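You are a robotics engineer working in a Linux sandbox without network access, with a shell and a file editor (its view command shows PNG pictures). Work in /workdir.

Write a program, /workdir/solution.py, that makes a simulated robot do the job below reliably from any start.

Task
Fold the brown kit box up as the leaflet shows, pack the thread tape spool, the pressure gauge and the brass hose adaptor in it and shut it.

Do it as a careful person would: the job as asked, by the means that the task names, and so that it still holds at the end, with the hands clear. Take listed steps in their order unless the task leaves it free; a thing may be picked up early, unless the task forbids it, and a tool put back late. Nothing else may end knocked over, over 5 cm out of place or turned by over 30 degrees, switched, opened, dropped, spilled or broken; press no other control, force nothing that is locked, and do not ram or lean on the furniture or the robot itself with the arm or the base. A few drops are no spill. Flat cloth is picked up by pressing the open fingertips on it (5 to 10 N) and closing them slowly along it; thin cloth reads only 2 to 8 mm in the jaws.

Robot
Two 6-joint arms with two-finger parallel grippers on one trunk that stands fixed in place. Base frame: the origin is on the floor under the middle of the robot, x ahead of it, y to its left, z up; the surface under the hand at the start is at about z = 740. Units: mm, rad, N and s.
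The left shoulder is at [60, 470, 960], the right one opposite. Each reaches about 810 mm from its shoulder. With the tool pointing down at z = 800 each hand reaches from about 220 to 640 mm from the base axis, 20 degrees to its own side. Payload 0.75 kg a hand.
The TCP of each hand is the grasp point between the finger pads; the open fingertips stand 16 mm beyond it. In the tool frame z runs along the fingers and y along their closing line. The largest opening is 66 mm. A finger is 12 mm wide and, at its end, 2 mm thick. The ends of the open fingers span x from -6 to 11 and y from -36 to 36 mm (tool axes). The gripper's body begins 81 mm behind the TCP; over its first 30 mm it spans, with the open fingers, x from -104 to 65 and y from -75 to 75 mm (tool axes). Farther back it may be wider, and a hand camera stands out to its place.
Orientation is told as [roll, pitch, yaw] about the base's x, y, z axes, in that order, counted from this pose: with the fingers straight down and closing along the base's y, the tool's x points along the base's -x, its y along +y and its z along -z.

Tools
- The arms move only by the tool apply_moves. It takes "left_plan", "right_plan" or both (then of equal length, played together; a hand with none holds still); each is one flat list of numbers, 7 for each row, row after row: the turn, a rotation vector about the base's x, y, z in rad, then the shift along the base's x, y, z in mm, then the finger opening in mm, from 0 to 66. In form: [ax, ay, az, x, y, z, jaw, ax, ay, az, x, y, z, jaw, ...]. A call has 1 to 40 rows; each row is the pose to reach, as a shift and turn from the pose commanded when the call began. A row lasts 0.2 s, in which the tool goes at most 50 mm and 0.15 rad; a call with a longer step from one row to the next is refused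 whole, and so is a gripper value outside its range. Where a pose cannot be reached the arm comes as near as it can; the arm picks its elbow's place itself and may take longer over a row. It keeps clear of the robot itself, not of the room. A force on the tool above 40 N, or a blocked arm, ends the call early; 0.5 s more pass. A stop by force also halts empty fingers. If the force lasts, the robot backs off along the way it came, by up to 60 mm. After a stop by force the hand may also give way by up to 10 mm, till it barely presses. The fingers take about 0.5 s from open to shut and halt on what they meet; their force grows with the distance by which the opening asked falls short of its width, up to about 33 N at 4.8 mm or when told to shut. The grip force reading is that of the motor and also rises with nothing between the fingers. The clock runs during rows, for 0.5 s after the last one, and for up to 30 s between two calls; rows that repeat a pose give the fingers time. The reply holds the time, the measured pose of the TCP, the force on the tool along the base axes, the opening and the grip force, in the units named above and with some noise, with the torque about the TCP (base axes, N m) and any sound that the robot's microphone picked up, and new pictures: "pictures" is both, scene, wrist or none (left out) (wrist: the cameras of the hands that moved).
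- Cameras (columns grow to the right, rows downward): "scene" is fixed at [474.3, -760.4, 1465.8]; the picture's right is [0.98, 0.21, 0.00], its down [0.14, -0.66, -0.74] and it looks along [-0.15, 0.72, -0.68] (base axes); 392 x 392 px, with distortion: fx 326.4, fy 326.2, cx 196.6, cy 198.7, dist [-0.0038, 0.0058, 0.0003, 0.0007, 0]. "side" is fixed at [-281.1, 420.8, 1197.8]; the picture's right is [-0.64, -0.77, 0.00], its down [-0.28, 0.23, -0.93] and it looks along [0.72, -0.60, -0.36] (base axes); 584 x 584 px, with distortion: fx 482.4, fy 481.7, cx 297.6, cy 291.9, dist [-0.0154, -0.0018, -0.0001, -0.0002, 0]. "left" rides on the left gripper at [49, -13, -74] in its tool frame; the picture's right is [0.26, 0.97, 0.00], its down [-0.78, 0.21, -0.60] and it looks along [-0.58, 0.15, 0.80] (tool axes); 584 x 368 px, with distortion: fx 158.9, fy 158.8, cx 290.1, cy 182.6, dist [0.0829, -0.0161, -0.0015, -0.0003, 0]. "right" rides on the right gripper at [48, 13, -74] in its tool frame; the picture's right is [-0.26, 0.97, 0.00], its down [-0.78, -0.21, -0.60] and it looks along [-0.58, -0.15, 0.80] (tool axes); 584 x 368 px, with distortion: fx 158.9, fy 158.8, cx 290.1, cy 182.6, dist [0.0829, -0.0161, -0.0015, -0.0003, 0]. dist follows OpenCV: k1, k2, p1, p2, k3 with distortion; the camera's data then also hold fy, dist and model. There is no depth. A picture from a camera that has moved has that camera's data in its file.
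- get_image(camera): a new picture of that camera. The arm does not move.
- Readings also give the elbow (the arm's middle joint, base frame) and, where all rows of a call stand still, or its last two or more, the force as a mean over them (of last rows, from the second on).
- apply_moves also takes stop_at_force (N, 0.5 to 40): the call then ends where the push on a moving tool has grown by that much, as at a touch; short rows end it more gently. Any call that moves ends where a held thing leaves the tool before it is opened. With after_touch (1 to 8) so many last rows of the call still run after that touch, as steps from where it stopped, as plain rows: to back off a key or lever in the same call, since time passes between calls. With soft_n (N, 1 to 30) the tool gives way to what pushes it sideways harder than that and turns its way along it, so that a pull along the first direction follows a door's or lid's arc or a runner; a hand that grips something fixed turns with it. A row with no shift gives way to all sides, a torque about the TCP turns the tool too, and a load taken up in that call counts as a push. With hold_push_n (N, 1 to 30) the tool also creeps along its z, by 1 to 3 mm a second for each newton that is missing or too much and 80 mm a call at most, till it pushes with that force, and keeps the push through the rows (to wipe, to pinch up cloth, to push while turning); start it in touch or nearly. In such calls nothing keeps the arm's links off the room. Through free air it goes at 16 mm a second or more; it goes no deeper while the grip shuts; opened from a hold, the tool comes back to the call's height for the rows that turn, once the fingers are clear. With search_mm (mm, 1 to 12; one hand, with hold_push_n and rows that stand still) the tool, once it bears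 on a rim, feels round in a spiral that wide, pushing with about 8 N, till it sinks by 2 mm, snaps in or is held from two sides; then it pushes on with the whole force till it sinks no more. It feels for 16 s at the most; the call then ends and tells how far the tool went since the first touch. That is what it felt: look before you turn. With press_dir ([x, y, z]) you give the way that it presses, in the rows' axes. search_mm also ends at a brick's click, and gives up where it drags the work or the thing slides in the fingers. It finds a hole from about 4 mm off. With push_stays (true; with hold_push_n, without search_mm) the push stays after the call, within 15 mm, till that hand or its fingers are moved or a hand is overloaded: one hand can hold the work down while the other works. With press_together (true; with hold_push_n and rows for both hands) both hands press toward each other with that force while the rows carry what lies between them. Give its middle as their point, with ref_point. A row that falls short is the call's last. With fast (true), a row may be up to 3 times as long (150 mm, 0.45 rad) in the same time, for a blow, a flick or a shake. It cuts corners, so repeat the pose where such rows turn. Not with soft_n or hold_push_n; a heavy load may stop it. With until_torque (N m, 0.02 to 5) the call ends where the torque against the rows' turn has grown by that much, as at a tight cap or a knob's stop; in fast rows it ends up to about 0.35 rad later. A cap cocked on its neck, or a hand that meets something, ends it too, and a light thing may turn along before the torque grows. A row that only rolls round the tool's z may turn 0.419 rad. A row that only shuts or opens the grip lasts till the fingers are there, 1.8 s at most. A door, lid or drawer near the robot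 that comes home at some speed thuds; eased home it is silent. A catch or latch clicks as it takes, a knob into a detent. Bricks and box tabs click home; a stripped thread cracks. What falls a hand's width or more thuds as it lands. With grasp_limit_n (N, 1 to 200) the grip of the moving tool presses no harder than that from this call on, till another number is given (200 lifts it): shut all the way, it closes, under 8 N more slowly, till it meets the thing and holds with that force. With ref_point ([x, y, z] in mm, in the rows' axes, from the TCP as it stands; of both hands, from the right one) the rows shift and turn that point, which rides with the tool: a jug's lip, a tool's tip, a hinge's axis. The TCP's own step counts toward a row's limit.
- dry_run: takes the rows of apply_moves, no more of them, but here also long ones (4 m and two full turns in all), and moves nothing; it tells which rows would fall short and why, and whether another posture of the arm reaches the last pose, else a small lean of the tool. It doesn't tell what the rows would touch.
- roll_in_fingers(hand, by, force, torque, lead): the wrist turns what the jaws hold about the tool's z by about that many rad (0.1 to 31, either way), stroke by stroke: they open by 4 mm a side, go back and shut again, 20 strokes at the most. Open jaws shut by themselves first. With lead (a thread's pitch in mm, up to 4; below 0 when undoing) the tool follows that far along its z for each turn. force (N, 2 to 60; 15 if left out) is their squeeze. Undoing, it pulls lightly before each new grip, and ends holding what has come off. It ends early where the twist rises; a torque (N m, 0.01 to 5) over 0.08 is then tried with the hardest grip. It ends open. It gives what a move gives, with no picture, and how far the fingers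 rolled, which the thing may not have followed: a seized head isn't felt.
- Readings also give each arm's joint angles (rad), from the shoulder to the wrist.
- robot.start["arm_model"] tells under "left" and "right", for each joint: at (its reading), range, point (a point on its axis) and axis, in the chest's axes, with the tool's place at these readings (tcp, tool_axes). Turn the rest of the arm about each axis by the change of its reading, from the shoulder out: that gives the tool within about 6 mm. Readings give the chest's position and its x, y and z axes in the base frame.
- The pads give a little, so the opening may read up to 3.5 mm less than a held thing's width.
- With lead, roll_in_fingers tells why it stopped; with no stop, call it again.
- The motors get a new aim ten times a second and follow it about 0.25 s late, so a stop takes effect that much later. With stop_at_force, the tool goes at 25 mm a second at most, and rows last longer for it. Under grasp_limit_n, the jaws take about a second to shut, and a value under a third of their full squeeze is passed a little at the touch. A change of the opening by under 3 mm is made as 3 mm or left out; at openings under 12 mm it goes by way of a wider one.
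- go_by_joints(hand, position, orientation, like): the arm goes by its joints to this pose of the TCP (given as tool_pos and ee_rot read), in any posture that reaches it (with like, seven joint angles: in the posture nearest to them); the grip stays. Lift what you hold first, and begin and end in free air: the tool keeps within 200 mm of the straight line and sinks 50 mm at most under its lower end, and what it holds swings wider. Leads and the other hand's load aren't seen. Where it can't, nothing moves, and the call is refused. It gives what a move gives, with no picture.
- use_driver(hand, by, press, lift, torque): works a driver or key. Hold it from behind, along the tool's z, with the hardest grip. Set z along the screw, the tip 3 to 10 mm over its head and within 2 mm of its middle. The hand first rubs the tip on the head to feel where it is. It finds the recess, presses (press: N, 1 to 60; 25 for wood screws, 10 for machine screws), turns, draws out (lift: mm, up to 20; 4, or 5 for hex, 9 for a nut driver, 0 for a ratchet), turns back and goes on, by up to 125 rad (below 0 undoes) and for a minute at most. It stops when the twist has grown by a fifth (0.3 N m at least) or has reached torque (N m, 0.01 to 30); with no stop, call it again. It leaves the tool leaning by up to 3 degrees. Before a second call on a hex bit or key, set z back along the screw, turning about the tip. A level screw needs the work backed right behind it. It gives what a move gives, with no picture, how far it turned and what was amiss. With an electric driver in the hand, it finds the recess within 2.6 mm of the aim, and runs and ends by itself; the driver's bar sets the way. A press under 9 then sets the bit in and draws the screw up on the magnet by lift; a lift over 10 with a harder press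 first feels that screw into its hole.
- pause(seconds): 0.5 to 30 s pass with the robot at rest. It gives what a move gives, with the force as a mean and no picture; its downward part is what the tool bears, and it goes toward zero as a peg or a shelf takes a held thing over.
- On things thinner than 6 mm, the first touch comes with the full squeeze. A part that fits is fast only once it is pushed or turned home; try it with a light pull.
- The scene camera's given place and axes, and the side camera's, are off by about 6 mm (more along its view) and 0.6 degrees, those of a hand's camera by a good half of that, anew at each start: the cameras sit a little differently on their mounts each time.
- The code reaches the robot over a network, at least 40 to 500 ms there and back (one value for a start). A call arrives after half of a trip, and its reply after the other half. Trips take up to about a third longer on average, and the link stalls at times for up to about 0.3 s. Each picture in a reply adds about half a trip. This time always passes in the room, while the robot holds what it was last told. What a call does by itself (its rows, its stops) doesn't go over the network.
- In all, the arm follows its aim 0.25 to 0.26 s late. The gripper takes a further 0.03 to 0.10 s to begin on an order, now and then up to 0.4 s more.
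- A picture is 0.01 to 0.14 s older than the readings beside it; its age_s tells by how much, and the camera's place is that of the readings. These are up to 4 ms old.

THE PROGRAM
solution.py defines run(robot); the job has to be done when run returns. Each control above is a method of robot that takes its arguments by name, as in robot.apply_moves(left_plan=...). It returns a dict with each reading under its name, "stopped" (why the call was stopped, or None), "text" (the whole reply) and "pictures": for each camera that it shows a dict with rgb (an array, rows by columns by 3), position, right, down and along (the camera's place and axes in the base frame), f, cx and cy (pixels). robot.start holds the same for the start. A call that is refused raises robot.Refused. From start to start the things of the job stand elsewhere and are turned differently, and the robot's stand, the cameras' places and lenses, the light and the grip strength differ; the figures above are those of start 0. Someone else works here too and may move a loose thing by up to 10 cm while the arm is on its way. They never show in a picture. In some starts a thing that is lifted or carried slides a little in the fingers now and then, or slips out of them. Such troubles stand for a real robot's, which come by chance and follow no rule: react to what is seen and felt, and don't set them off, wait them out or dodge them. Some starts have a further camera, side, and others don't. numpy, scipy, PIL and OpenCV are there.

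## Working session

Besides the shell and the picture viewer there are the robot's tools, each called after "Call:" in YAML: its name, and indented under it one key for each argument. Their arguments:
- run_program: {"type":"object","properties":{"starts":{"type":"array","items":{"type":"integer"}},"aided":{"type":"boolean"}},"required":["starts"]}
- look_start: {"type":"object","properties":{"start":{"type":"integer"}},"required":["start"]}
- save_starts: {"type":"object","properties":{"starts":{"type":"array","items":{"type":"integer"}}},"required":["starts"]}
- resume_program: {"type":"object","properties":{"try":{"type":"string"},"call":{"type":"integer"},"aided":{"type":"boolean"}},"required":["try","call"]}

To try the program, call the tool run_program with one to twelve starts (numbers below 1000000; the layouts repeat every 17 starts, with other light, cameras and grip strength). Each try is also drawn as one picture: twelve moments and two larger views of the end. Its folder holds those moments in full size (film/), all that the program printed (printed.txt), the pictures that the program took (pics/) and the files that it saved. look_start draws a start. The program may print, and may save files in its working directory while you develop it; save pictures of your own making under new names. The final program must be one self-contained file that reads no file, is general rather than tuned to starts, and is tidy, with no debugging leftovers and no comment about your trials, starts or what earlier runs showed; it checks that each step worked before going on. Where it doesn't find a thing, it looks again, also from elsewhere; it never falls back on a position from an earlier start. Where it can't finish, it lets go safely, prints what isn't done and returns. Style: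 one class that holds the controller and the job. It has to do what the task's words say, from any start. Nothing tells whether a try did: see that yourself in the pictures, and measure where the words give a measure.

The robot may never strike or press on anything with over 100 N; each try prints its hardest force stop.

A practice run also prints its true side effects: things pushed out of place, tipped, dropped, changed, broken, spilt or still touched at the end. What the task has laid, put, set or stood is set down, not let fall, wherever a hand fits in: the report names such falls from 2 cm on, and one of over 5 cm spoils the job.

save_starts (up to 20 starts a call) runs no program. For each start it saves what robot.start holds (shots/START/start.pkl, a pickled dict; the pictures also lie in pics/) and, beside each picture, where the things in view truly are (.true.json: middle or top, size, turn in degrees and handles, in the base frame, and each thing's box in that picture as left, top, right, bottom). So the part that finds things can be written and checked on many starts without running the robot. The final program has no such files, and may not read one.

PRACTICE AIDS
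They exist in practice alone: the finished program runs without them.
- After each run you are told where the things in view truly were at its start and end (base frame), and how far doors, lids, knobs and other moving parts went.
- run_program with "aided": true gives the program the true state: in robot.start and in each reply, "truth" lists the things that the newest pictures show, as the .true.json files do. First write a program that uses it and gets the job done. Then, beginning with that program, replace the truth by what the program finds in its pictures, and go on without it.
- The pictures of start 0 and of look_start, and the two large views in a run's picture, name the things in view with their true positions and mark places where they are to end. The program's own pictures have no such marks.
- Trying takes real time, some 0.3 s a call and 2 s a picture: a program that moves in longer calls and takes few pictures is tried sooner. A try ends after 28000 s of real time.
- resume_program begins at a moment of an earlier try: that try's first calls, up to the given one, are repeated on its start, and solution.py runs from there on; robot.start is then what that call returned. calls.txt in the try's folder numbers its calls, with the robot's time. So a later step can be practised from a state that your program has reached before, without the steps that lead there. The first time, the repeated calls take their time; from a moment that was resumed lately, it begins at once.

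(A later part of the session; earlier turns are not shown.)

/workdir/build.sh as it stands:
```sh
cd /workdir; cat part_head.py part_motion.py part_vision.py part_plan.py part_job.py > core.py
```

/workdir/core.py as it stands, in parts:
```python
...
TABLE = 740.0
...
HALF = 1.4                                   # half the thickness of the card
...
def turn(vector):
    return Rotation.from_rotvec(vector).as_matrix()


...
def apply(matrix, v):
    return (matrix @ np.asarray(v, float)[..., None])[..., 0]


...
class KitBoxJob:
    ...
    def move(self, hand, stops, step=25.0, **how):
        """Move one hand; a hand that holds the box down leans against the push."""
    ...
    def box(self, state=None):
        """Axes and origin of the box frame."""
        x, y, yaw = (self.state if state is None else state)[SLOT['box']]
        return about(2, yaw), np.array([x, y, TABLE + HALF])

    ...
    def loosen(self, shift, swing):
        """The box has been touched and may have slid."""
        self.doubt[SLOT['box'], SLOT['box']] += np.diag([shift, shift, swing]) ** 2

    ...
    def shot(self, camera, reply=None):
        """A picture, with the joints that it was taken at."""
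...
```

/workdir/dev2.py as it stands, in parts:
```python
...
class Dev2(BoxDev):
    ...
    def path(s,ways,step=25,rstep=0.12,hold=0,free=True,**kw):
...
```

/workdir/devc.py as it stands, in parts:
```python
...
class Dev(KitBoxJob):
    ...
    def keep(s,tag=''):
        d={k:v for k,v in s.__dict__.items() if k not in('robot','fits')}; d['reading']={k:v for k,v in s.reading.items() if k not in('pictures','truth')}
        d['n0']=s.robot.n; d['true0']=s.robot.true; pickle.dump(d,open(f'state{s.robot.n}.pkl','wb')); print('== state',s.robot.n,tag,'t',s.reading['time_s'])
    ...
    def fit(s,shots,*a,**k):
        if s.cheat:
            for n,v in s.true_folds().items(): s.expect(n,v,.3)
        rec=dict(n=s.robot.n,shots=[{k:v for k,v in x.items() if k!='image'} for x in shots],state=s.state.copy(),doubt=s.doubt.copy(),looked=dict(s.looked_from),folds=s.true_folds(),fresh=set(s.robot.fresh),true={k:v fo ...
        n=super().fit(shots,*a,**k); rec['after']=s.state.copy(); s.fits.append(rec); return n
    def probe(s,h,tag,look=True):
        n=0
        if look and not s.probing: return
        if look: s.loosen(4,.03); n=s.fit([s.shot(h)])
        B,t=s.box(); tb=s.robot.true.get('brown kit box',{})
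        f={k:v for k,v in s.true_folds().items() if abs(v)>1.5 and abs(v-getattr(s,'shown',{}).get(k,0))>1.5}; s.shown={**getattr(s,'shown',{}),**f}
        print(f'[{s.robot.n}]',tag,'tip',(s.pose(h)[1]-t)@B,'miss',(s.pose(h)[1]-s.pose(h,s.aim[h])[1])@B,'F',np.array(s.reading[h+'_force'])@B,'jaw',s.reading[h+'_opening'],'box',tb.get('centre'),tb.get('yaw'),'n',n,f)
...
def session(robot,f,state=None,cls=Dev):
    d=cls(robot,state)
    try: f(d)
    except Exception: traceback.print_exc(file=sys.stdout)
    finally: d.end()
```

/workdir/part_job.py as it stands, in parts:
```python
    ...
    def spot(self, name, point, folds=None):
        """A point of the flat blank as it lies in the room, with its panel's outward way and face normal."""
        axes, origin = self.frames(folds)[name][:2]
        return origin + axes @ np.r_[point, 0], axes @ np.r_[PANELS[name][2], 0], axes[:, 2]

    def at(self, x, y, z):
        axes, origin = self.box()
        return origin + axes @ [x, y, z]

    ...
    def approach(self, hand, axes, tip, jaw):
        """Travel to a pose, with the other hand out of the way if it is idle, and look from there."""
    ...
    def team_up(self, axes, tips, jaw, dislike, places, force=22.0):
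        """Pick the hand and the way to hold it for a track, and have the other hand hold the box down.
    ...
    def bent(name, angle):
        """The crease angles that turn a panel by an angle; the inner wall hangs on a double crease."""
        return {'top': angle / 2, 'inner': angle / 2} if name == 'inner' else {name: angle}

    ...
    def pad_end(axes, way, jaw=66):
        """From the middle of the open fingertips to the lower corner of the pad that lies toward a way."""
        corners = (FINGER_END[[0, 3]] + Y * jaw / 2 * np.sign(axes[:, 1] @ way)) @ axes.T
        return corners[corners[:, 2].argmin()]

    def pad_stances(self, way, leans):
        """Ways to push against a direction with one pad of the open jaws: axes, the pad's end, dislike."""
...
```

```bash
cd /workdir && cat part_job.py devc.py solution.py
```

```text
    # ---- small steps ----------------------------------------------------------------------

    def spot(self, name, point, folds=None):
        """A point of the flat blank as it lies in the room, with its panel's outward way and face normal."""
        axes, origin = self.frames(folds)[name][:2]
        return origin + axes @ np.r_[point, 0], axes @ np.r_[PANELS[name][2], 0], axes[:, 2]

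    def at(self, x, y, z):
        axes, origin = self.box()
        return origin + axes @ [x, y, z]

    @staticmethod
    def finger_skin(axes, jaw=0.0, sides=(1, -1)):
        """Points on the edges of the fingers' last 40 mm, from the middle of the fingertips."""
        ring = np.linspace(FINGER_END, np.roll(FINGER_END, -1, 0), 4)[:-1].reshape(-1, 3)
        edges = FINGER_END + (FINGER_UP - FINGER_END) * np.linspace(0, 4 / 3, 21)[:, None, None]
        one = np.r_[ring, edges.reshape(-1, 3)] + Y * jaw / 2
        return np.concatenate([one * [1, side, 1] for side in sides]) @ np.swapaxes(axes, -1, -2)

    def behind(self, name, point, folds, skin, side=1):
        """Where the end of a finger with this skin goes to touch a panel near a point, from under or (-1) over it."""
        axes, origin = self.frames(folds)[name][:2]
        corners = np.array(PANELS[name][3], float)
        normals = unit((np.roll(corners, -1, 0) - corners)[:, ::-1] * [1, -1])
        local = skin @ axes
        over = ((local[:, :2] + point) @ normals.T < (corners * normals).sum(1) + 1).all(1)
        return origin + axes @ np.r_[point, -side * (HALF + (side * local[over, 2]).max(initial=0))]

    def look(self, *cameras, reaches=(14, 8, 4, 2.5, 2)):
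        return self.fit([self.shot(c) for c in cameras], reaches)

    def choose(self, hand, axes, tips, jaw, dislike, arms=(), touching=True):
        """The best of several ways to hold the tool along a track: its cost and its index."""
        tips = np.broadcast_to(tips, (len(axes),) + np.shape(tips)[-2:])
        some = np.flatnonzero(np.isfinite(dislike))
        cost = np.full(len(axes), np.inf)
        held = axes[some] if axes.ndim == 4 else axes[some, None]
        cost[some] = dislike[some] + self.strain(hand, held, tips[some], jaw, arms, self.scenery(), touching)
        return cost.min(), int(cost.argmin())

    def swept(self, hand, axes, tips, jaw):
        tips = np.asarray(tips)
        centres, radii, _ = self.balls(hand, np.broadcast_to(axes, tips.shape + (3,)), tips, jaw)
        return np.c_[centres.reshape(-1, 3), np.tile(radii, len(tips))]

    def approach(self, hand, axes, tip, jaw):
        """Travel to a pose, with the other hand out of the way if it is idle, and look from there."""
        self.let_go(hand)
        other = OTHER[hand]
        if other != self.holder and self.gap(*self.balls(hand, axes, tip, jaw)[:2], self.body(other)) < 25:
            self.park(other)
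        self.travel(hand, axes, tip, jaw, pictures='wrist')
        self.fit([self.shot(hand, self.reading)])

    def park(self, hand):
        self.let_go(hand)
        self.travel(hand, *self.parking(hand))

    def let_go(self, hand):
        if hand == self.holder:
            self.holder = None
            axes, tip = self.pose(hand)
            self.move(hand, [(None, tip + 3 * Z, None, np.zeros(3))], free=False, rest=0)
            self.move(hand, [(None, tip + 65 * Z)])
            self.loosen(2, .01)

    def plan_hold(self, hand, places, worker):
        """How a hand can press the card down at one of the places (x, y, dislike), clear of the other hand's balls."""
        places = np.array(places, float)
        if self.holder == hand:
            here = (self.pose(hand)[1] - self.box()[1]) @ self.box()[0]
            body = self.body(hand)
            near = np.linalg.norm(places[:, :2] - here[:2], axis=1) < 15
            if (places[near, 2] < places[:, 2].min() + 1).any() and self.gap(body[:, :3], body[:, 3], worker) > 18:
                return -1.0, None, None
        axes = self.box()[0] @ STANCE_AXES
        dislike = np.where(STANCES[:, 2] % 60 == 0, (STANCES[:, 1] / 60) ** 2, np.inf)
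        best = np.inf, None, None
        for x, y, extra in places[places[:, 2].argsort()]:
            if extra < best[0]:
                cost, index = self.choose(hand, axes, [self.at(x, y, 2), self.at(x, y, 60)], 0, dislike + extra, worker, False)
                if cost < best[0]:
                    best = cost, axes[index], (x, y)
        return best

    def hold(self, hand, axes, place, force=22.0):
        skin = self.finger_skin(axes)
        low = skin[skin[:, 2].argmin()]
        self.let_go(OTHER[hand])
        self.approach(hand, axes, self.at(*place, 65) - low, 0)
        touch = self.at(*place, HALF) - low
        self.move(hand, [(None, touch + 10 * Z)])
        self.move(hand, [(None, touch), (None, touch, None, -force * Z)], 5, free=False)
        self.holder = hand
        self.loosen(3, .015)

    def plan_team(self, axes, tips, jaw, dislike, places, limit=np.inf):
        best = (limit, None, None, None)
        for hand in HANDS:
            cost, index = self.choose(hand, axes, tips, jaw, dislike)
            if cost - 1 < best[0]:
                extra, *hold = self.plan_hold(OTHER[hand], places, self.swept(hand, axes[index], tips[index], jaw))
                if cost + extra < best[0]:
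                    best = cost + extra, hand, index, hold
        return best

    def team_up(self, axes, tips, jaw, dislike, places, force=22.0):
        """Pick the hand and the way to hold it for a track, and have the other hand hold the box down.

        Where the track is awkward to reach, the box is slid to a better place first.
        """
        tips = np.broadcast_to(tips, (len(axes),) + np.shape(tips)[-2:])
        for last in (False, False, True):
            cost, hand, index, hold = self.plan_team(axes, tips, jaw, dislike, places)
            self.note('team', cost, hand, index, hold and hold[1])
            if cost < 3 or last:
                break
            state, holder, best = self.state.copy(), self.holder, (cost - 1.5, None)
            self.holder = None
            for far in (35, 70, 105, 140):
                for shift in about(2, np.arange(8) * np.pi / 4) @ X * far:
                    self.state[SLOT['box']] = state[SLOT['box']] + shift
                    if self.box_fits():
                        there = self.plan_team(axes, tips + shift, jaw, dislike, places, best[0] - far / 70)
                        if there[1]:
                            best = there[0] + far / 70, shift
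            self.state, self.holder = state, holder
            if best[1] is None:
                break
            yaw, before = self.box()
            self.slide(best[1])
            swing = self.box()[0] @ yaw.T
            axes, tips = swing @ axes, (tips - before) @ swing.T + self.box()[1]
        if hand is None:
            raise Trouble('a part of the box is out of reach')
        if hold[0] is not None:
            self.hold(OTHER[hand], *hold, force)
        elif abs(self.load[self.holder][2] + force) > 1:
            self.move(self.holder, [(None, None, None, -force * Z)], free=False)
        return hand, axes[index], index

    def box_fits(self):
        return self.box()[1][0] > 300

    def slide(self, shift):
        """Drag the box along the table with one fingertip."""
        self.note('slide', shift)
        goal = self.box()[1] + shift
        axes = self.box()[0] @ STANCE_AXES
        dislike = np.where(STANCES[:, 2] % 60 == 0, (STANCES[:, 1] / 60) ** 2, np.inf)
        track = [self.at(0, 20, 60), self.at(0, 20, 2), self.at(0, 20, 2) + shift]
        (cost, index), hand = min((self.choose(h, axes, track, 0, dislike), h) for h in HANDS)
        if not np.isfinite(cost):
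            raise Trouble('the box is out of reach')
        self.hold(hand, axes[index], (0, 20), 8)
        for _ in range(3):
            shift = goal - self.box()[1]
            if np.linalg.norm(shift) < 8:
                break
            tip, drag = self.pose(hand)[1] * [1, 1, 0] + self.pose(hand, self.aim[hand])[1] * Z, unit(shift) * 3 - 8 * Z
            self.move(hand, [(None, tip, None, drag), (None, tip + shift), (None, None, None, -8 * Z)], 12, free=False, pictures='wrist')
            self.state[SLOT['box']] += (self.pose(hand)[1] - tip) * [1, 1, 0]
            self.loosen(6, .05)
            self.fit([self.shot(hand, self.reading), self.shot('scene')], (30, 18, 10, 5, 2.5, 2))
            self.probe(hand, 'slid', False)

    # ---- folding --------------------------------------------------------------------------

    @staticmethod
    def bent(name, angle):
        """The crease angles that turn a panel by an angle; the inner wall hangs on a double crease."""
        return {'top': angle / 2, 'inner': angle / 2} if name == 'inner' else {name: angle}

    def arc(self, name, point, angles):
        return [self.spot(name, point, self.bent(name, a)) for a in angles]

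    @staticmethod
    def pad_end(axes, way, jaw=66):
        """From the middle of the open fingertips to the lower corner of the pad that lies toward a way."""
        corners = (FINGER_END[[0, 3]] + Y * jaw / 2 * np.sign(axes[:, 1] @ way)) @ axes.T
        return corners[corners[:, 2].argmin()]

    def pad_stances(self, way, leans):
        """Ways to push against a direction with one pad of the open jaws: axes, the pad's end, dislike."""
        toward = np.degrees(np.arctan2(-way[1], -way[0]))
        options = [(lean, aside, roll) for lean in leans for aside in range(-36, 37, 9) for roll in (90, 270)]
        axes = np.array([leaning(toward, lean) @ DOWN @ turn(way * np.radians(aside)) @ leaning(0, 0, toward + roll)
                         for lean, aside, roll in options])
        return (axes, np.array([self.pad_end(a, way) for a in axes]),
                np.array([(lean / 30) ** 2 + (aside / 30) ** 2 for lean, aside, _ in options]))

    def steer(self, point, way):
        """What to add to each newton of a push so that it points toward the holding hand."""
        aside, reach = np.cross(Z, way), self.pose(self.holder)[1] - point
        return aside * np.clip(reach @ aside / max(-reach @ way, 1), -.27, .27)

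    def lift_stops(self, name, edge, end, push, crease):
        """Put the pad on the table beside a flat panel, push at its edge and raise it by friction."""
        (start, way, _), = self.arc(name, edge, [0])
        aside, outside = self.steer(start, way), start + way * 6 - Z * HALF - end
        stops = [(None, outside, None, -4 * Z), (None, outside - way * 6, None, -3 * Z),
                 (None, None, None, push * (aside - way) - 3 * Z), ()]
        for angle, (point, out, face) in zip(range(5, 56, 5), self.arc(name, edge, range(5, 56, 5))):
            stops.append((None, point - face * HALF - end, None, push * (aside - out) + face * crease * min(1, angle / 10)))
        return stops

    def heel(self, name, angle):
        """The turn by which the hand leans back as it presses a panel over."""
        return turn(self.frames()[name][3] * -np.radians(np.clip((angle - 85) * .35, 0, 24)))

    def push_stops(self, name, edge, axes, end, first, last, crease):
        """With the pad under a panel's raised edge, swing the panel from one angle to another."""
        angles = np.linspace(first, last, int((last - first) / 11) + 2)
        aside, stops = self.steer(*self.spot(name, edge, self.bent(name, 0))[:2]), []
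        for angle, (point, out, face) in zip(angles, self.arc(name, edge, angles)):
            under = axes[:, 2] if axes[:, 2] @ face < 0 else -out
            tip = point - face * HALF + under * np.clip((point[2] - TABLE - 4) * .8, 0, 13)
            strut = np.interp(angle, (20, 80), (7, 0))
            heel = self.heel(name, angle * (name != 'front'))
            stops.append((heel @ axes, tip - heel @ end, None, (aside - out) * strut + face * crease * (1 + angle / 300)))
        return [stops[0][:2]] + stops

    def overfold(self, name, edge, further, holds, press_to, crease):
        """Raise a flat panel by its edge, then press it over so that it springs back to about upright."""
        (start, way, _), = self.arc(name, edge, [0])
        inset = np.array(further) - np.array(PANELS[name][2]) * 13
        track = [start + way * 10, start + way * 10 + 50 * Z] + [p for p, _, _ in self.arc(name, inset, (20, 90, 120, press_to))]
        heels = np.array([self.heel(name, a) for a in (0, 0, 20, 90, 120, press_to)])
        axes, ends, dislike = self.pad_stances(way, (7, 13))
        hand, axes, index = self.team_up(heels @ axes[:, None], track - apply(heels, ends[:, None]), 66, dislike, holds)
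        axes, way = axes[0], self.spot(name, edge)[1] * [1, 1, 0]
        end = self.pad_end(axes, way)
        self.approach(hand, axes, self.spot(name, edge)[0] + way * 8 + 30 * Z - end, 66)
        stops = self.lift_stops(name, edge, end, 13, crease)
        self.move(hand, [(None, stops[0][1] + 7 * Z)])
        self.move(hand, stops, 4, free=False)
        self.probe(hand, 'lifted')
        low = self.at(*further, 0)
        self.move(hand, [(None, stops[-1][1] + way * 8 + 8 * Z, None, np.zeros(3)), (None, low + way * 8 + 30 * Z - end),
                         (None, low + way * 8 + 5 * Z - end)], 10, pictures='wrist')
        self.loosen(4, .03)
        self.fit([self.shot(hand, self.reading)])
        self.probe(hand, 'rest', False)
        rest = self.folds()[name] + (self.folds()['top'] if name == 'inner' else 0)
        if rest < 8:
            raise Trouble(f'the {name} did not come up')
        self.move(hand, self.push_stops(name, further, axes, end, rest, press_to, crease), 7, free=False, rest=2)
        self.probe(hand, 'pressed')
        stops = []
        for angle, (point, _, face) in zip((135, 110, 85, 65), self.arc(name, inset, (135, 110, 85, 65))):
            heel = self.heel(name, angle)
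            stops.append((heel @ axes, point - face * 6 - heel @ end, None, np.zeros(3)))
        self.move(hand, stops + [(None, stops[-1][1] + 40 * Z)], 12)
        self.probe(hand, 'done')

    def crease_inner(self, holds):
        """Raise the front strip, pinch the inner wall, bend it back over the front wall and press it down."""
        edge, grip, lean = (0, -171.9), (0, -156.9), 33

        def tilted(angle):
            return turn(self.box()[0][:, 0] * np.radians(angle - lean))

        def chain(front, rest):
            return {'front': front, 'top': rest * .55, 'inner': rest * .45}

        axes, ends, dislike = self.pad_stances(-self.box()[0][:, 1], (lean,))
        axes = np.array([tilted(a) for a in (lean, lean, lean, -10, 28)]) @ axes[:, None]
        track = np.array([self.at(0, -182, 0), self.at(0, -182, 50), self.at(0, -135, 62), self.at(0, -116, 36), self.at(0, -75, 25)])
        hand, axes, _ = self.team_up(axes, track - ends[:, None] * [[1], [1], [1], [0], [0]], 50, dislike, holds)
        axes, way = axes[0], -self.box()[0][:, 1]
        end = self.pad_end(axes, way)
        self.approach(hand, axes, self.at(0, -180, 30) - end, 66)
        outside = self.at(0, -178, -HALF) - end
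        stops = [(None, outside, None, -4 * Z), (None, outside - way * 6, None, -3 * Z), (None, None, None, -10 * way - 3 * Z), ()]
        for angle in range(4, 41, 4):
            point, out, face = self.spot('inner', edge, chain(angle, 0))
            stops.append((None, point - face * HALF - end, None, face * 2 - out * np.interp(angle, (8, 30), (10, 5))))
        self.move(hand, [(None, outside + 7 * Z)])
        self.move(hand, stops, 5, free=False)
        self.probe(hand, 'lifted')
        self.move(hand, [(None, stops[-1][1] + way * 12, None, np.zeros(3)), (None, self.at(0, -184, 35) - end),
                         (None, self.at(0, -184, 10) - end)], 10, pictures='wrist')
        self.loosen(4, .03)
        self.fit([self.shot(hand, self.reading)])
        self.probe(hand, 'rest', False)
        folds = self.folds()
        bend = folds['top'] + folds['inner'] + 8
        stops = []
        for angle in np.linspace(folds['front'], 90 - lean - bend, 6):
            point, out, face = self.spot('inner', edge, {'front': angle} if not stops else chain(angle, bend))
            tip = point - face * HALF + axes[:, 2] * np.clip(point[2] - TABLE - 5, 0, 17)
            stops.append((None, tip - end, None, (face * 2.3 - out * 2) * bool(stops)))
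        self.move(hand, stops, 6, free=False)
        self.probe(hand, 'under')
        stops = [(None, tip + face * HALF - self.pad_end(axes, way, 0), 0), (), ()]
        for share in np.linspace(0, 1, 7)[1:]:
            total, front = 90 - lean + share * (10 + lean), angle * max(0, 1 - share * 1.3)
            stops.append((tilted(90 - total) @ axes, self.spot('inner', grip, chain(front, total - front))[0], 0, -7 * share * Z))
        self.move(hand, stops, 6, free=False)
        self.probe(hand, 'pinched')
        stops = []
        for total, tilt in ((100, -10), (105, 0), (115, 10), (130, 20), (145, 28), (160, 28)):
            point, _, face = self.spot('inner', grip, chain(0, total))
            held = tilted(tilt) @ axes
            stops.append((held, point - face * HALF - self.pad_end(held, way, 32), 32, face * 6 - Z))
        self.move(hand, stops, 5, free=False, rest=2)
        self.probe(hand, 'pressed')
        stops = [(None, p - face * 6 - self.pad_end(held, way, 32), None, np.zeros(3))
                 for p, _, face in self.arc('inner', grip, (135, 110, 85))]
        self.move(hand, stops + [(None, self.at(0, -135, 45), 66), (None, self.at(0, -135, 45) - held[:, 2] * 40)], 10)
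        self.probe(hand, 'done')

    def roll_front(self, holds):
        """Raise the front wall with one finger, roll the inner wall over the ears with the other and pinch it home."""
        edge, way = (0, -117.5), -self.box()[0][:, 1]
        axes, ends, dislike = self.pad_stances(way, (36,))
        track = [self.at(0, -130, 0), self.at(0, -130, 60), self.at(0, -68, 38)]
        hand, axes, _ = self.team_up(axes, np.array(track)[None] - ends[:, None], 66, dislike, holds)
        along, way = self.box()[0][:, 0], -self.box()[0][:, 1]
        end = self.pad_end(axes, way)
        self.approach(hand, axes, self.at(0, -132, 60) - end, 66)
        outside = self.at(0, -130, -HALF) - end
        self.move(hand, [(None, outside + 9 * Z)])
        self.move(hand, [(None, outside, None, -3 * Z)] + self.push_stops('front', edge, axes, end, 0, 90, 4.3)[1:], 5, free=False)
        self.probe(hand, 'front up')
        stops = []
        for angle, height in ((65, 38), (90, 38), (105, 35), (120, 32), (135, 28), (150, 25), (165, 22), (180, 21)):
            point, _, face = self.spot('inner', (0, -154.4), {'front': 90, **self.bent('inner', angle)})
            inner, outer = point - face * HALF, self.at(0, -68, height)
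            lean = np.arctan2((inner - outer)[2], (outer - inner) @ way)
            stops.append((turn(along * (lean - np.radians(36))) @ axes, (inner + outer) / 2,
                          np.linalg.norm(inner - outer), -6 * way - Z * (4 if angle > 90 else 0)))
        self.move(hand, stops[:2], 5, free=False)
        self.probe(hand, '90')
        self.move(hand, stops[2:5], 4, free=False)
        self.probe(hand, '135')
        self.move(hand, stops[5:], 4, free=False, rest=2)
        self.probe(hand, '180')
        self.move(hand, [(None, None, 0)], free=False, rest=3)
        self.probe(hand, 'shut')
        self.move(hand, [(None, None, 40, np.zeros(3)), (), ()], free=False, rest=2)
        self.probe(hand, 'open')

    def fold_ear(self, name, holds):
        """Pinch an ear from above and turn it about its crease, far enough that it stays across the box."""
        side, sign, toward = PANELS[name][0], (1 if name[-1] == '+' else -1), PANELS[name][2][1]
        grip = (sign * 118.5, toward * 101.3)
        options = [(lean, flip) for lean in (-16, -8, 0, 8, 16) for flip in (1, -1)]
        grasps = np.array([about(2, np.radians(lean)) @ np.c_[Y * flip * -sign, Z * flip, -sign * X] for lean, flip in options])

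        def poses(angles, upright=87):
            folds = [{name: a, side: upright} for a in angles]
            return (np.array([self.frames(f)[name][0] for f in folds]) @ grasps[:, None],
                    np.array([self.spot(name, grip, f)[0] for f in folds]))

        axes, tips = poses([-10, -10, 30, 70, 110, 135, 158])
        hand, _, index = self.team_up(axes, tips + np.eye(7)[0, :, None] * Z * 45, 20,
                                   np.array([(lean / 20) ** 2 for lean, _ in options]), holds, 12)
        self.approach(hand, poses([self.folds()[name]])[0][index, 0], self.spot(name, grip)[0] + 45 * Z, 40)
        angles = np.linspace(self.folds()[name], 158, 15)
        axes, tips = poses(angles)
        self.move(hand, [(axes[index, 0], self.spot(name, grip)[0])], 12)
        self.move(hand, [(None, tips[0], 12), (None, None, 0), (), ()] + list(zip(axes[index], tips)), 10, free=False, rest=2)
        self.probe(hand, 'turned')
        axes, tips = poses([140, 120, 100, 85])
        self.move(hand, list(zip(axes[index], tips)) + [(None, None, 30), (), (), (None, tips[-1] + 45 * Z)], 12)
        self.probe(hand, 'done')
import sys, pickle, time, traceback
from core import *
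np.set_printoptions(precision=1,suppress=True,linewidth=220)
TRUE={'front':'front wall','top':'wall top','inner':'inner wall','back':'back wall','lid':'lid','flap':'lid flap'}
for e,w in (('+','right'),('-','left')): TRUE.update({'side'+e:w+' side','front ear'+e:w+' front ear','back ear'+e:w+' back ear','wing'+e:w+' lid wing'})
class Tap:
    def __init__(s,robot): s.r=robot; s.n=0; s.log=[]; s.true={}; s.fresh=set(); s.start=robot.start; s.Refused=robot.Refused; s.take(robot.start)
    def take(s,o):
        if o.get('truth'): s.fresh=set()
        for t in o.get('truth') or []: n=t['name'].replace('brown kit box ',''); s.true[n]=t; s.fresh.add(n)
        for l in o.get('text','').split('\n'):
            if s.n and any(w in l for w in ('sound','click','hear','out of reach','thud')): print(f'   [{s.n}] !',l[:200])
        if o.get('stopped'): print(f'   [{s.n}] stopped',o['stopped'])
    def __getattr__(s,name):
        def f(**k):
            o=getattr(s.r,name)(**k); s.n+=1; s.take(o); return o
        return f
class Dev(KitBoxJob):
    cheat=True; probing=True
    def __init__(s,robot,state=None):
        sys.stdout=open('out.txt','w',buffering=1); tap=Tap(robot); s.fits=[]
        if state:
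            s.__dict__.update(pickle.load(open(state,'rb'))); tap.n=s.n0; tap.true={**s.true0,**tap.true}; s.robot=tap; s.reading.update(robot.start); s.fits=[]
        else: super().__init__(tap)
    def keep(s,tag=''):
        d={k:v for k,v in s.__dict__.items() if k not in('robot','fits')}; d['reading']={k:v for k,v in s.reading.items() if k not in('pictures','truth')}
        d['n0']=s.robot.n; d['true0']=s.robot.true; pickle.dump(d,open(f'state{s.robot.n}.pkl','wb')); print('== state',s.robot.n,tag,'t',s.reading['time_s'])
    def note(s,*a): print(f'[{s.robot.n}]',*[round(x,2) if isinstance(x,float) else x for x in a])
    def true_folds(s): return {k:s.robot.true[n]['now'] for k,n in TRUE.items() if n in s.robot.true}
    def true_box(s):
        b=s.robot.true.get('brown kit box'); return np.array([*b['centre'][:2],np.radians(b['yaw'])])
    def fit(s,shots,*a,**k):
        if s.cheat:
            for n,v in s.true_folds().items(): s.expect(n,v,.3)
        rec=dict(n=s.robot.n,shots=[{k:v for k,v in x.items() if k!='image'} for x in shots],state=s.state.copy(),doubt=s.doubt.copy(),looked=dict(s.looked_from),folds=s.true_folds(),fresh=set(s.robot.fresh),true={k:v for k,v in s.robot.true.items() if 'now' not in v},mount=s.mount)
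        n=super().fit(shots,*a,**k); rec['after']=s.state.copy(); s.fits.append(rec); return n
    def probe(s,h,tag,look=True):
        n=0
        if look and not s.probing: return
        if look: s.loosen(4,.03); n=s.fit([s.shot(h)])
        B,t=s.box(); tb=s.robot.true.get('brown kit box',{})
        f={k:v for k,v in s.true_folds().items() if abs(v)>1.5 and abs(v-getattr(s,'shown',{}).get(k,0))>1.5}; s.shown={**getattr(s,'shown',{}),**f}
        print(f'[{s.robot.n}]',tag,'tip',(s.pose(h)[1]-t)@B,'miss',(s.pose(h)[1]-s.pose(h,s.aim[h])[1])@B,'F',np.array(s.reading[h+'_force'])@B,'jaw',s.reading[h+'_opening'],'box',tb.get('centre'),tb.get('yaw'),'n',n,f)
    def begin(s):
        s.calibrate_mounts(); s.state[SLOT['box']]=s.true_box()
        for h in HANDS: s.park(h)
        for h,g in (('left',1),('right',-1)):
            for az,tl,ro,p in ((-50,20,-50,(380,130,130)),(-90,35,30,(420,110,110)),(0,15,-110,(350,100,110))):
                s.travel(h,leaning(az*g,tl,ro*g),np.array([p[0],p[1]*g,TABLE+p[2]]),0,pictures='wrist'); s.fit([s.shot(h,s.reading)],(30,18,10,5,2.5,2))
            s.park(h)
    def end(s):
        pickle.dump(s.fits,open('fits.pkl','wb')); sys.stdout.flush()
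def session(robot,f,state=None,cls=Dev):
    d=cls(robot,state)
    try: f(d)
    except Exception: traceback.print_exc(file=sys.stdout)
    finally: d.end()
import sys; sys.path.insert(0,'/workdir')
from devc import *
def job(d):
    H=[(x,y,(x/40)**2+((y-30)/40)**2) for x in (-25,0,25) for y in (0,15,30,45)]
    d.crease_inner(H); d.keep()
    d.roll_front(H); d.keep()
def run(robot): session(robot,job,'/workdir/runs/021_start2/state110.pkl')
```

```bash
cd /workdir && cat runs/024_start2/out.txt; ls runs/024_start2 runs/024_start2/pics; ls v; cat t3.py; cat tools.py; cat shots/2/pics/000_scene.true.json | head -c 6000
```

```text
[110] team 3.09 right 9 (np.float64(0.0), np.float64(45.0))
[120] lifted tip [  -0.8 -109.6   82.2] miss [-4.2 10.9 -3. ] F [-1.8 -1.8 -5.2] jaw 66.0 box [380.0, -42.0, 741.0] 21.0 n 94 {'front': 36.7, 'top': 7.4, 'inner': 6.4}
[121] rest tip [   5.9 -155.6   27.2] miss [-1.3 -0.7 -1.1] F [2.1 0.6 1.5] jaw 66.0 box [380.0, -43.0, 741.0] 21.0 n 0 {'front': 12.4}
[123] under tip [  3.3 -95.   85.3] miss [-1.4  2.7 -1.5] F [ 0.5 -2.1 -6.2] jaw 66.0 box [380.0, -43.0, 741.0] 21.0 n 89 {'front': 46.3}
[125] pinched tip [  -0.4 -118.9   33.9] miss [-0.4 -3.1 -3.5] F [-6.8 -5.7  4.3] jaw 2.0 box [379.0, -44.0, 741.0] 20.0 n 22 {'front': 3.8, 'top': 11.5, 'inner': 84.0}
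[127] pressed tip [  0.8 -76.5  18.7] miss [-4.2 -2.8 -8.4] F [-5.1 -3.6  2.8] jaw 33.0 box [379.0, -44.0, 741.0] 20.0 n 26 {'front': 44.0, 'top': 1.9, 'inner': 40.4}
[129] done tip [   7.9 -158.9   81. ] miss [ 0.5 -0.2  0.2] F [ 1.8  0.5 -3.2] jaw 65.8 box [379.0, -44.0, 741.0] 20.0 n 47 {'front': 33.8, 'inner': 38.6}
== state 129  t 334.8
[129] team 3.26 right 7 (np.float64(0.0), np.float64(45.0))
[138] front up tip [ -6.6 -40.4  52.8] miss [-2.9  1.5 -5. ] F [-3.3 -5.8 -0.3] jaw 66.0 box [379.0, -44.0, 741.0] 20.0 n 67 {'front': 91.7, 'side+': 75.0, 'front ear+': 95.3, 'side-': 77.8, 'front ear-': 96.7}
   [139] stopped stopped in row 8 (right hand): the held thing left the tool; the commanded pose is now the measured one
[140] 90 tip [  1.8 -50.1  57.8] miss [0. 0. 0.] F [-2.4 -1.3  0.7] jaw 43.6 box [380.0, -44.0, 742.0] 21.0 n 39 {'top': -3.2, 'inner': 20.4, 'front ear+': 89.9, 'side-': 75.8, 'front ear-': 89.9}
[142] 135 tip [ -2.7 -32.1  45.4] miss [-1.3 20.1 14.4] F [-9.2 -6.4  5.8] jaw 29.6 box [356.0, 11.0, 742.0] 19.0 n 0 {'front': 49.5, 'inner': 27.2, 'front ear+': 82.8, 'front ear-': 83.8}
[144] 180 tip [  5.3 -41.1  47.7] miss [ 6.8 21.4 26.7] F [-9.2 -8.2 13.3] jaw 9.4 box [355.0, 16.0, 741.0] 19.0 n 2 {'inner': 29.1}
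[146] shut tip [  6.1 -41.   47. ] miss [ 7.5 21.5 26. ] F [ 1.7 -3.4 12.3] jaw 2.0 box [354.0, 14.0, 742.0] 21.0 n 4 {'top': 2.9, 'inner': 36.6}
[148] open tip [  6.6 -41.2  46.5] miss [ 8.  21.3 25.4] F [0.2 2.7 9.8] jaw 39.8 box [354.0, 14.0, 741.0] 21.0 n 0 {}
== state 148  t 369.5
runs/024_start2:
calls.txt
film
film.png
fits.pkl
out.txt
pics
printed.txt
solution.py
state129.pkl
state148.pkl

runs/024_start2/pics:
144_right.json
144_right.png
148_left.json
148_left.png
152_right.json
152_right.png
155_right.json
155_right.png
156_right.json
156_right.png
159_right.json
159_right.png
161_right.json
161_right.png
163_right.json
163_right.png
165_right.json
165_right.png
169_left.json
169_left.png
172_right.json
172_right.png
175_right.json
175_right.png
178_right.json
178_right.png
180_right.json
180_right.png
182_right.json
182_right.png
184_right.json
184_right.png
186_right.json
186_right.png
a.png
b.png
from tools import *
import sys
run=sys.argv[1]; names=sys.argv[2].split(',')
ims=[cv2.imread(f'runs/{run}/pics/{n}.png')[...,::-1] for n in names]
if len(sys.argv)>3:
    x0,y0,x1,y1,s=eval(sys.argv[3]); ims=[cv2.resize(i[y0:y1,x0:x1],None,fx=s,fy=s,interpolation=cv2.INTER_CUBIC) for i in ims]
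sheet(ims,int(sys.argv[4]) if len(sys.argv)>4 else 2)
import pickle, json, numpy as np, cv2, glob
def load(s): return pickle.load(open(f'/workdir/shots/{s}/start.pkl','rb'))
def truth(s):
    d={}
    for f in glob.glob(f'/workdir/shots/{s}/pics/*.true.json'):
        for t in json.load(open(f))['things']: d[t['name']]=t
    return d
def save(n,rgb): cv2.imwrite(f'/workdir/v/{n}.png', np.ascontiguousarray(rgb[...,::-1]))
def project(p, P):
    P=np.asarray(P,float); R=np.array([p['right'],p['down'],p['along']])
    q=(P-np.asarray(p['position']))@R.T
    z=np.maximum(q[...,2],1e-3); x=q[...,0]/z; y=q[...,1]/z
    k1,k2,p1,p2,k3=p['dist']; r2=x*x+y*y
    bad=(q[...,2]<1)|(r2>5)
    g=1+k1*r2+k2*r2*r2
    u=(x*g+2*p1*x*y+p2*(r2+2*x*x))*p['f']+p['cx']; v=(y*g+p1*(r2+2*y*y)+2*p2*x*y)*p['fy']+p['cy']
    u=np.where(bad,-1e3,u); v=np.where(bad,-1e3,v)
    return np.stack([u,v],-1)
def top(p,z=742,x0=0,x1=900,y0=-600,y1=700,res=2.5):
    xs=np.arange(x1,x0,-res); ys=np.arange(y1,y0,-res)
    X,Y=np.meshgrid(xs,ys,indexing='ij')
    uv=project(p,np.stack([X,Y,np.full_like(X,z)],-1)).astype(np.float32)
    return cv2.remap(p['rgb'],uv[...,0],uv[...,1],cv2.INTER_LINEAR)
def log(run): return pickle.load(open(glob.glob(f'/workdir/runs/{run}*/log.pkl')[0],'rb'))
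def sheet(ims,cols,name='a',scale=1):
    h=max(i.shape[0] for i in ims); w=max(i.shape[1] for i in ims)
    ims=[np.pad(i,((0,h-i.shape[0]),(0,w-i.shape[1]),(0,0))) for i in ims]
    while len(ims)%cols: ims.append(np.zeros_like(ims[0]))
    im=np.vstack([np.hstack(ims[i:i+cols]) for i in range(0,len(ims),cols)])
    if scale!=1: im=cv2.resize(im,None,fx=scale,fy=scale,interpolation=cv2.INTER_AREA if scale<1 else cv2.INTER_CUBIC)
    save(name,im)
def boxtop(p,c,yaw,z=743,res=0.5,xr=(-150,150),yr=(-195,300)):
    xs=np.arange(xr[0],xr[1],res); ys=np.arange(yr[0],yr[1],res)
    X,Y=np.meshgrid(xs[::-1],ys[::-1],indexing='ij'); a=np.radians(yaw)
    P=np.stack([c[0]+X*np.cos(a)-Y*np.sin(a),c[1]+X*np.sin(a)+Y*np.cos(a),np.full_like(X,z)],-1)
    uv=project(p,P).astype(np.float32)
    return cv2.remap(p['rgb'],uv[...,0],uv[...,1],cv2.INTER_CUBIC)
{"time_s": 0.0, "things": [{"name": "brown kit box", "centre": [425.0, 62.0, 741.0], "size": [163.0, 133.0, 3.0], "yaw": 22.0, "tilt": 0, "foot_top_z": [740.0, 743.0], "box": [138, 179, 215, 226]}, {"name": "thread tape spool", "centre": [266.0, -309.0, 749.0], "size": [54.0, 54.0, 18.0], "yaw": 54.0, "tilt": 0, "foot_top_z": [740.0, 757.0], "box": [137, 304, 162, 328]}, {"name": "brown kit box inside", "top": [425.0, 64.0, 743.0], "size": [136.0, 96.0], "yaw": 22.0}, {"name": "pressure gauge", "centre": [513.0, -219.0, 750.0], "size": [43.0, 59.0, 21.0], "yaw": -68.0, "tilt": 0, "foot_top_z": [740.0, 761.0], "box": [232, 252, 254, 271]}, {"name": "brass hose adaptor", "centre": [422.0, -228.0, 751.0], "size": [36.0, 42.0, 22.0], "yaw": -55.0, "tilt": 0, "foot_top_z": [740.0, 761.0], "box": [198, 265, 216, 283]}, {"name": "brown kit box left back ear", "centre": [291.0, 106.0, 741.0], "handles": [[292.0, 131.0, 741.0]], "moves": "turns",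 "axis": [0.92, 0.38, 0.0], "pivot": [302.0, 80.0, 741.0], "now": 0.0, "shut_open": [90.0, 0.0], "box": [115, 191, 138, 208]}, {"name": "brown kit box left side", "centre": [326.0, 21.0, 741.0], "moves": "turns", "axis": [-0.38, 0.92, 0.0], "pivot": [350.0, 31.0, 741.0], "now": -0.0, "shut_open": [90.0, 0.0], "box": [124, 200, 166, 233]}, {"name": "brown kit box left lid wing", "centre": [267.0, 194.0, 741.0], "handles": [[248.0, 199.0, 741.0]], "moves": "turns", "axis": [-0.38, 0.92, 0.0], "pivot": [286.0, 199.0, 741.0], "now": 0.0, "shut_open": [90.0, 0.0], "box": [98, 171, 129, 191]}, {"name": "brown kit box back wall", "centre": [390.0, 148.0, 741.0], "moves": "turns", "axis": [0.92, 0.38, 0.0], "pivot": [400.0, 124.0, 741.0], "now": -0.0, "shut_open": [90.0, 0.0], "box": [128, 171, 173, 200]}, {"name": "brown kit box left front ear", "centre": [362.0, -64.0, 741.0], "handles": [[380.0, -81.0, 741.0]], "moves": "turns", "axis": [-0.92, -0.38, 0.0], "pivot": [350.0, -37.0, 741.0], "now": -0.0, "shut_open": [90.0, 0.0], "box": [151, 225, 179, 245]}, {"name": "brown kit box lid", "centre": [357.0, 228.0, 741.0], "moves": "turns", "axis": [0.92, 0.38, 0.0], "pivot": [380.0, 171.0, 741.0], "now": -0.0, "shut_open": [90.0, 0.0], "box": [106, 153, 172, 191]}, {"name": "brown kit box front wall", "centre": [460.0, -23.0, 741.0], "moves": "turns", "axis": [-0.92, -0.38, 0.0], "pivot": [451.0, 1.0, 741.0], "now": -0.0, "shut_open": [90.0, 0.0], "box": [167, 200, 228, 236]}, {"name": "brown kit box inner wall", "centre": [482.0, -76.0, 741.0], "handles": [[489.0, -92.0, 741.0]], "moves": "turns", "axis": [-0.92, -0.38, 0.0], "pivot": [473.0, -53.0, 741.0], "now": -0.0, "shut_open": [90.0, 0.0], "box": [182, 212, 239, 247]}, {"name": "brown kit box wall top", "centre": [471.0, -50.0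, 741.0], "moves": "turns", "axis": [-0.92, -0.38, 0.0], "pivot": [470.0, -46.0, 741.0], "now": -0.0, "shut_open": [90.0, 0.0], "box": [180, 210, 228, 237]}, {"name": "brown kit box lid flap", "centre": [326.0, 304.0, 741.0], "handles": [[320.0, 317.0, 741.0]], "moves": "turns", "axis": [0.92, 0.38, 0.0], "pivot": [334.0, 285.0, 741.0], "now": 0.0, "shut_open": [90.0, 0.0], "box": [104, 148, 148, 169]}, {"name": "brown kit box right back ear", "centre": [489.0, 188.0, 741.0], "handles": [[477.0, 207.0, 741.0]], "moves": "turns", "axis": [0.92, 0.38, 0.0], "pivot": [501.0, 162.0, 741.0], "now": 0.0, "shut_open": [90.0, 0.0], "box": [179, 165, 198, 177]}]}
```

View /workdir/start0/pics/000_scene.png

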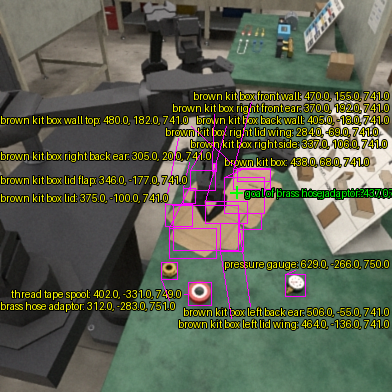

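```bash
cd /workdir && python3 - <<'EOF'
s=open('part_job.py').read()
a=s.index("    def crease_inner"); b=s.index("    def fold_ear")
new='''    def raise_front(self, holds):
        """Raise the front wall by the edge of the inner wall, and bend that over the ears."""
        edge, grip, lean = (0, -171.9), (0, -155), 33

        def tilted(angle):
            return turn(self.box()[0][:, 0] * np.radians(angle - lean))

        def chain(front, rest):
            return {'front': front, 'top': rest * .6, 'inner': rest * .4}

        axes, ends, dislike = self.pad_stances(-self.box()[0][:, 1], (lean,))
        tilts = np.array([tilted(a) for a in (lean, lean, lean, 12, 45, 0)])
        track = np.array([self.at(0, -182, 0), self.at(0, -182, 50), self.at(0, -66, 88), self.at(0, -36, 30),
                          self.at(0, -95, 22), self.at(0, -90, 20)])
        hand, axes, _ = self.team_up(tilts @ axes[:, None], track - apply(tilts, ends[:, None]), 66, dislike, holds)
        axes, way = axes[0], -self.box()[0][:, 1]
        end = self.pad_end(axes, way)
        self.approach(hand, axes, self.at(0, -180, 30) - end, 66)
        outside = self.at(0, -178, -HALF) - end
        stops = [(None, outside, None, -4 * Z), (None, outside - way * 6, None, -3 * Z), (None, None, None, -10 * way - 3 * Z), ()]
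        for angle in range(4, 41, 4):
            point, out, face = self.spot('inner', edge, chain(angle, 0))
            stops.append((None, point - face * HALF - end, None, face * 2 - out * np.interp(angle, (8, 30), (10, 5))))
        self.move(hand, [(None, outside + 7 * Z)])
        self.move(hand, stops, 5, free=False)
        self.probe(hand, 'lifted')
        self.move(hand, [(None, stops[-1][1] + way * 12, None, np.zeros(3)), (None, self.at(0, -184, 35) - end),
                         (None, self.at(0, -184, 10) - end)], 10, pictures='wrist')
        self.loosen(4, .03)
        self.fit([self.shot(hand, self.reading)])
        self.probe(hand, 'rest', False)
        folds = self.folds()
        stops = []
        for angle in np.linspace(folds['front'], 90, 10):
            point, out, face = self.spot('inner', edge, {'front': angle} if not stops else chain(angle, 14))
            under = axes[:, 2] if axes[:, 2] @ face < 0 else -out
            tip = point - face * HALF + under * np.clip(point[2] - TABLE - 5, 0, 17)
            stops.append((None, tip - end, None, (face * 2.6 - out * np.interp(angle, (30, 70), (2, 0))) * bool(stops)))
        self.move(hand, stops, 7, free=False)
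        self.probe(hand, 'front up')
        stops = []
        for total in range(20, 141, 15):
            point, out, face = self.spot('inner', grip, chain(91, total))
            tilt = tilted(np.interp(total, (65, 140), (lean, 12)))
            stops.append((tilt @ axes, point - face * HALF - tilt @ end, None, face * 6.5 + out * np.interp(total, (80, 140), (0, 3))))
        self.move(hand, stops[:3], 5, free=False)
        self.probe(hand, '50')
        self.move(hand, stops[3:6], 5, free=False)
        self.probe(hand, '95')
        self.move(hand, stops[6:], 5, free=False, rest=2)
        self.probe(hand, '140')
        stops = []
        for front, total in ((90, 115), (88, 90), (75, 70), (55, 60), (35, 55)):
            point, out, face = self.spot('inner', grip, chain(front, total))
            stops.append((axes, point - face * 6 - end, None, np.zeros(3)))
        self.move(hand, stops, 10)
        self.probe(hand, 'done')
        self.team = hand, axes

    def roll_front(self):
        """Press the front wall up with one finger, roll the inner wall over the ears with the other and pinch it home."""
        hand, axes = self.team
        along, way = self.box()[0][:, 0], -self.box()[0][:, 1]
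        axes = turn(along * np.radians(45 - 33)) @ axes
        end = self.pad_end(axes, way)
        stops = [(axes, self.at(0, -125, 45) - end)]
        for angle in np.linspace(self.folds()['front'] - 8, 91, 7):
            point, out, face = self.spot('front', (0, -66.6 - 38), {'front': angle})
            stops.append((axes, point - face * HALF - end, None, face * np.interp(angle, (40, 90), (0, 6))))
        self.move(hand, stops, 7, free=False)
        self.probe(hand, 'front up')
        stops = []
        for angle, height in ((65, 36), (90, 34), (105, 32), (120, 30), (135, 27), (150, 24), (165, 22), (180, 21)):
            point, _, face = self.spot('inner', (0, -156), {'front': 90, **self.bent('inner', angle)})
            inner, outer = point - face * HALF, self.at(0, -68, height)
            lean = np.arctan2((inner - outer)[2], (outer - inner) @ way)
            stops.append((turn(along * (lean - np.radians(45))) @ axes, (inner + outer) / 2,
                          np.linalg.norm(inner - outer), -5 * way - Z * np.interp(angle, (65, 120, 180), (0, 5, 2))))
        self.move(hand, stops[:2], 5, free=False)
        self.probe(hand, '90')
        self.move(hand, stops[2:5], 4, free=False)
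        self.probe(hand, '135')
        self.move(hand, stops[5:], 4, free=False, rest=2)
        self.probe(hand, '180')
        self.move(hand, [(None, None, 0)], free=False, rest=3)
        self.probe(hand, 'shut')
        self.move(hand, [(None, None, 40, np.zeros(3)), (), ()], free=False, rest=2)
        self.probe(hand, 'open')

'''
open('part_job.py','w').write(s[:a]+new+s[b:])
EOF
sh build.sh; cat > solution.py <<'EOF'
import sys; sys.path.insert(0,'/workdir')
from devc import *
def job(d):
    H=[(x,y,(x/40)**2+((y-40)/40)**2) for x in (-25,0,25) for y in (30,45,58)]
    d.raise_front(H); d.keep()
    d.roll_front(); d.keep()
def run(robot): session(robot,job,'/workdir/runs/021_start2/state110.pkl')
EOF
python3 -c "import core"
```

```text
(no output)
```

Call:
resume_program:
  try: "021_start2"
  call: 110
  aided: true

```text
start 2: the program ran to its end; ended at 357 s after 33 calls; force stops 1, the hardest at 40 N; side effects: kit box is still touched; picture: runs/025_start2/film.png
truly, at the start (base frame, mm): brown kit box middle [425.0, 62.0, 741.0], turned 22.0 degrees; thread tape spool middle [266.0, -309.0, 749.0], turned 54.0 degrees; brown kit box inside top [425.0, 64.0, 743.0], turned 22.0 degrees; pressure gauge middle [513.0, -219.0, 750.0], turned -68.0 degrees; brass hose adaptor middle [422.0, -228.0, 751.0], turned -55.0 degrees; brown kit box left back ear middle [291.0, 106.0, 741.0], turned to 0.0 degrees (shut 90.0, open 0.0); brown kit box left side middle [326.0, 21.0, 741.0], turned to -0.0 degrees (shut 90.0, open 0.0); brown kit box left lid wing middle [267.0, 194.0, 741.0], turned to 0.0 degrees (shut 90.0, open 0.0); brown kit box back wall middle [390.0, 148.0, 741.0], turned to -0.0 degrees (shut 90.0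, open 0.0); brown kit box left front ear middle [362.0, -64.0, 741.0], turned to -0.0 degrees (shut 90.0, open 0.0); brown kit box lid middle [357.0, 228.0, 741.0], turned to -0.0 degrees (shut 90.0, open 0.0); brown kit box front wall middle [460.0, -23.0, 741.0], turned to -0.0 degrees (shut 90.0, open 0.0); brown kit box inner wall middle [482.0, -76.0, 741.0], turned to -0.0 degrees (shut 90.0, open 0.0); brown kit box wall top middle [471.0, -50.0, 741.0], turned to -0.0 degrees (shut 90.0, open 0.0); brown kit box lid flap middle [326.0, 304.0, 741.0], turned to 0.0 degrees (shut 90.0, open 0.0); brown kit box right back ear middle [489.0, 188.0, 741.0], turned to 0.0 degrees (shut 90.0, open 0.0)
truly, at the end (base frame, mm): brown kit box middle [380.0, -43.0, 741.0], turned 21.0 degrees; thread tape spool middle [266.0, -309.0, 749.0], turned 54.0 degrees; brown kit box inside top [379.0, -41.0, 743.0], turned 21.0 degrees; pressure gauge middle [513.0, -219.0, 750.0], turned -68.0 degrees; brass hose adaptor middle [381.0, -292.0, 751.0], turned -47.0 degrees; brown kit box back wall middle [347.0, 44.0, 741.0], turned to 0.0 degrees (shut 90.0, open 0.0); brown kit box front wall middle [413.0, -129.0, 743.0], turned to 2.9 degrees (shut 90.0, open 0.0); brown kit box right front ear middle [459.0, -84.0, 773.0], turned to 82.2 degrees (shut 90.0, open 0.0); brown kit box right back ear middle [412.0, 41.0, 773.0], turned to 82.4 degrees (shut 90.0, open 0.0); brown kit box left front ear middle [350.0, -125.0, 772.0], turned to 82.8 degrees (shut 90.0, open 0.0); brown kit box left back ear middle [302.0, -1.0, 772.0], turned to 83.6 degrees (shut 90.0, open 0.0); brown kit box wall top middle [423.0, -156.0, 744.0], turned to -0.0 degrees (shut 90.0,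 open 0.0); brown kit box inner wall middle [433.0, -182.0, 746.0], turned to 0.1 degrees (shut 90.0, open 0.0); brown kit box right side middle [462.0, -11.0, 766.0], turned to 76.8 degrees (shut 90.0, open 0.0); brown kit box left side middle [299.0, -73.0, 767.0], turned to 79.5 degrees (shut 90.0, open 0.0); brown kit box lid middle [316.0, 125.0, 741.0], turned to -0.0 degrees (shut 90.0, open 0.0)
truly, parts that move: brown kit box left back ear turns from 90 (shut) to 0 (open) degrees: 0 at the start, 0 to 84 on the way, 83.6 at the end; brown kit box left side turns from 90 (shut) to 0 (open) degrees: -0 at the start, -0 to 79.7 on the way, 79.5 at the end; brown kit box left lid wing turns from 90 (shut) to 0 (open) degrees: 0 at the start, 0 to 0 on the way, 0 at the end; brown kit box back wall turns from 90 (shut) to 0 (open) degrees: -0 at the start, -0.8 to 8.5 on the way, 0 at the end; brown kit box left front ear turns from 90 (shut) to 0 (open) degrees: -0 at the start, -0 to 83 on the way, 82.8 at the end; brown kit box lid turns from 90 (shut) to 0 (open) degrees: -0 at the start, -0.1 to 0.6 on the way, -0 at the end; brown kit box front wall turns from 90 (shut) to 0 (open) degrees: -0 at the start, -0 to 18.9 on the way, 2.9 at the end; brown kit box inner wall turns from 90 (shut) to 0 (open) degrees: -0 at the start, -0 to 6.8 on the way, 0.1 at the end
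```

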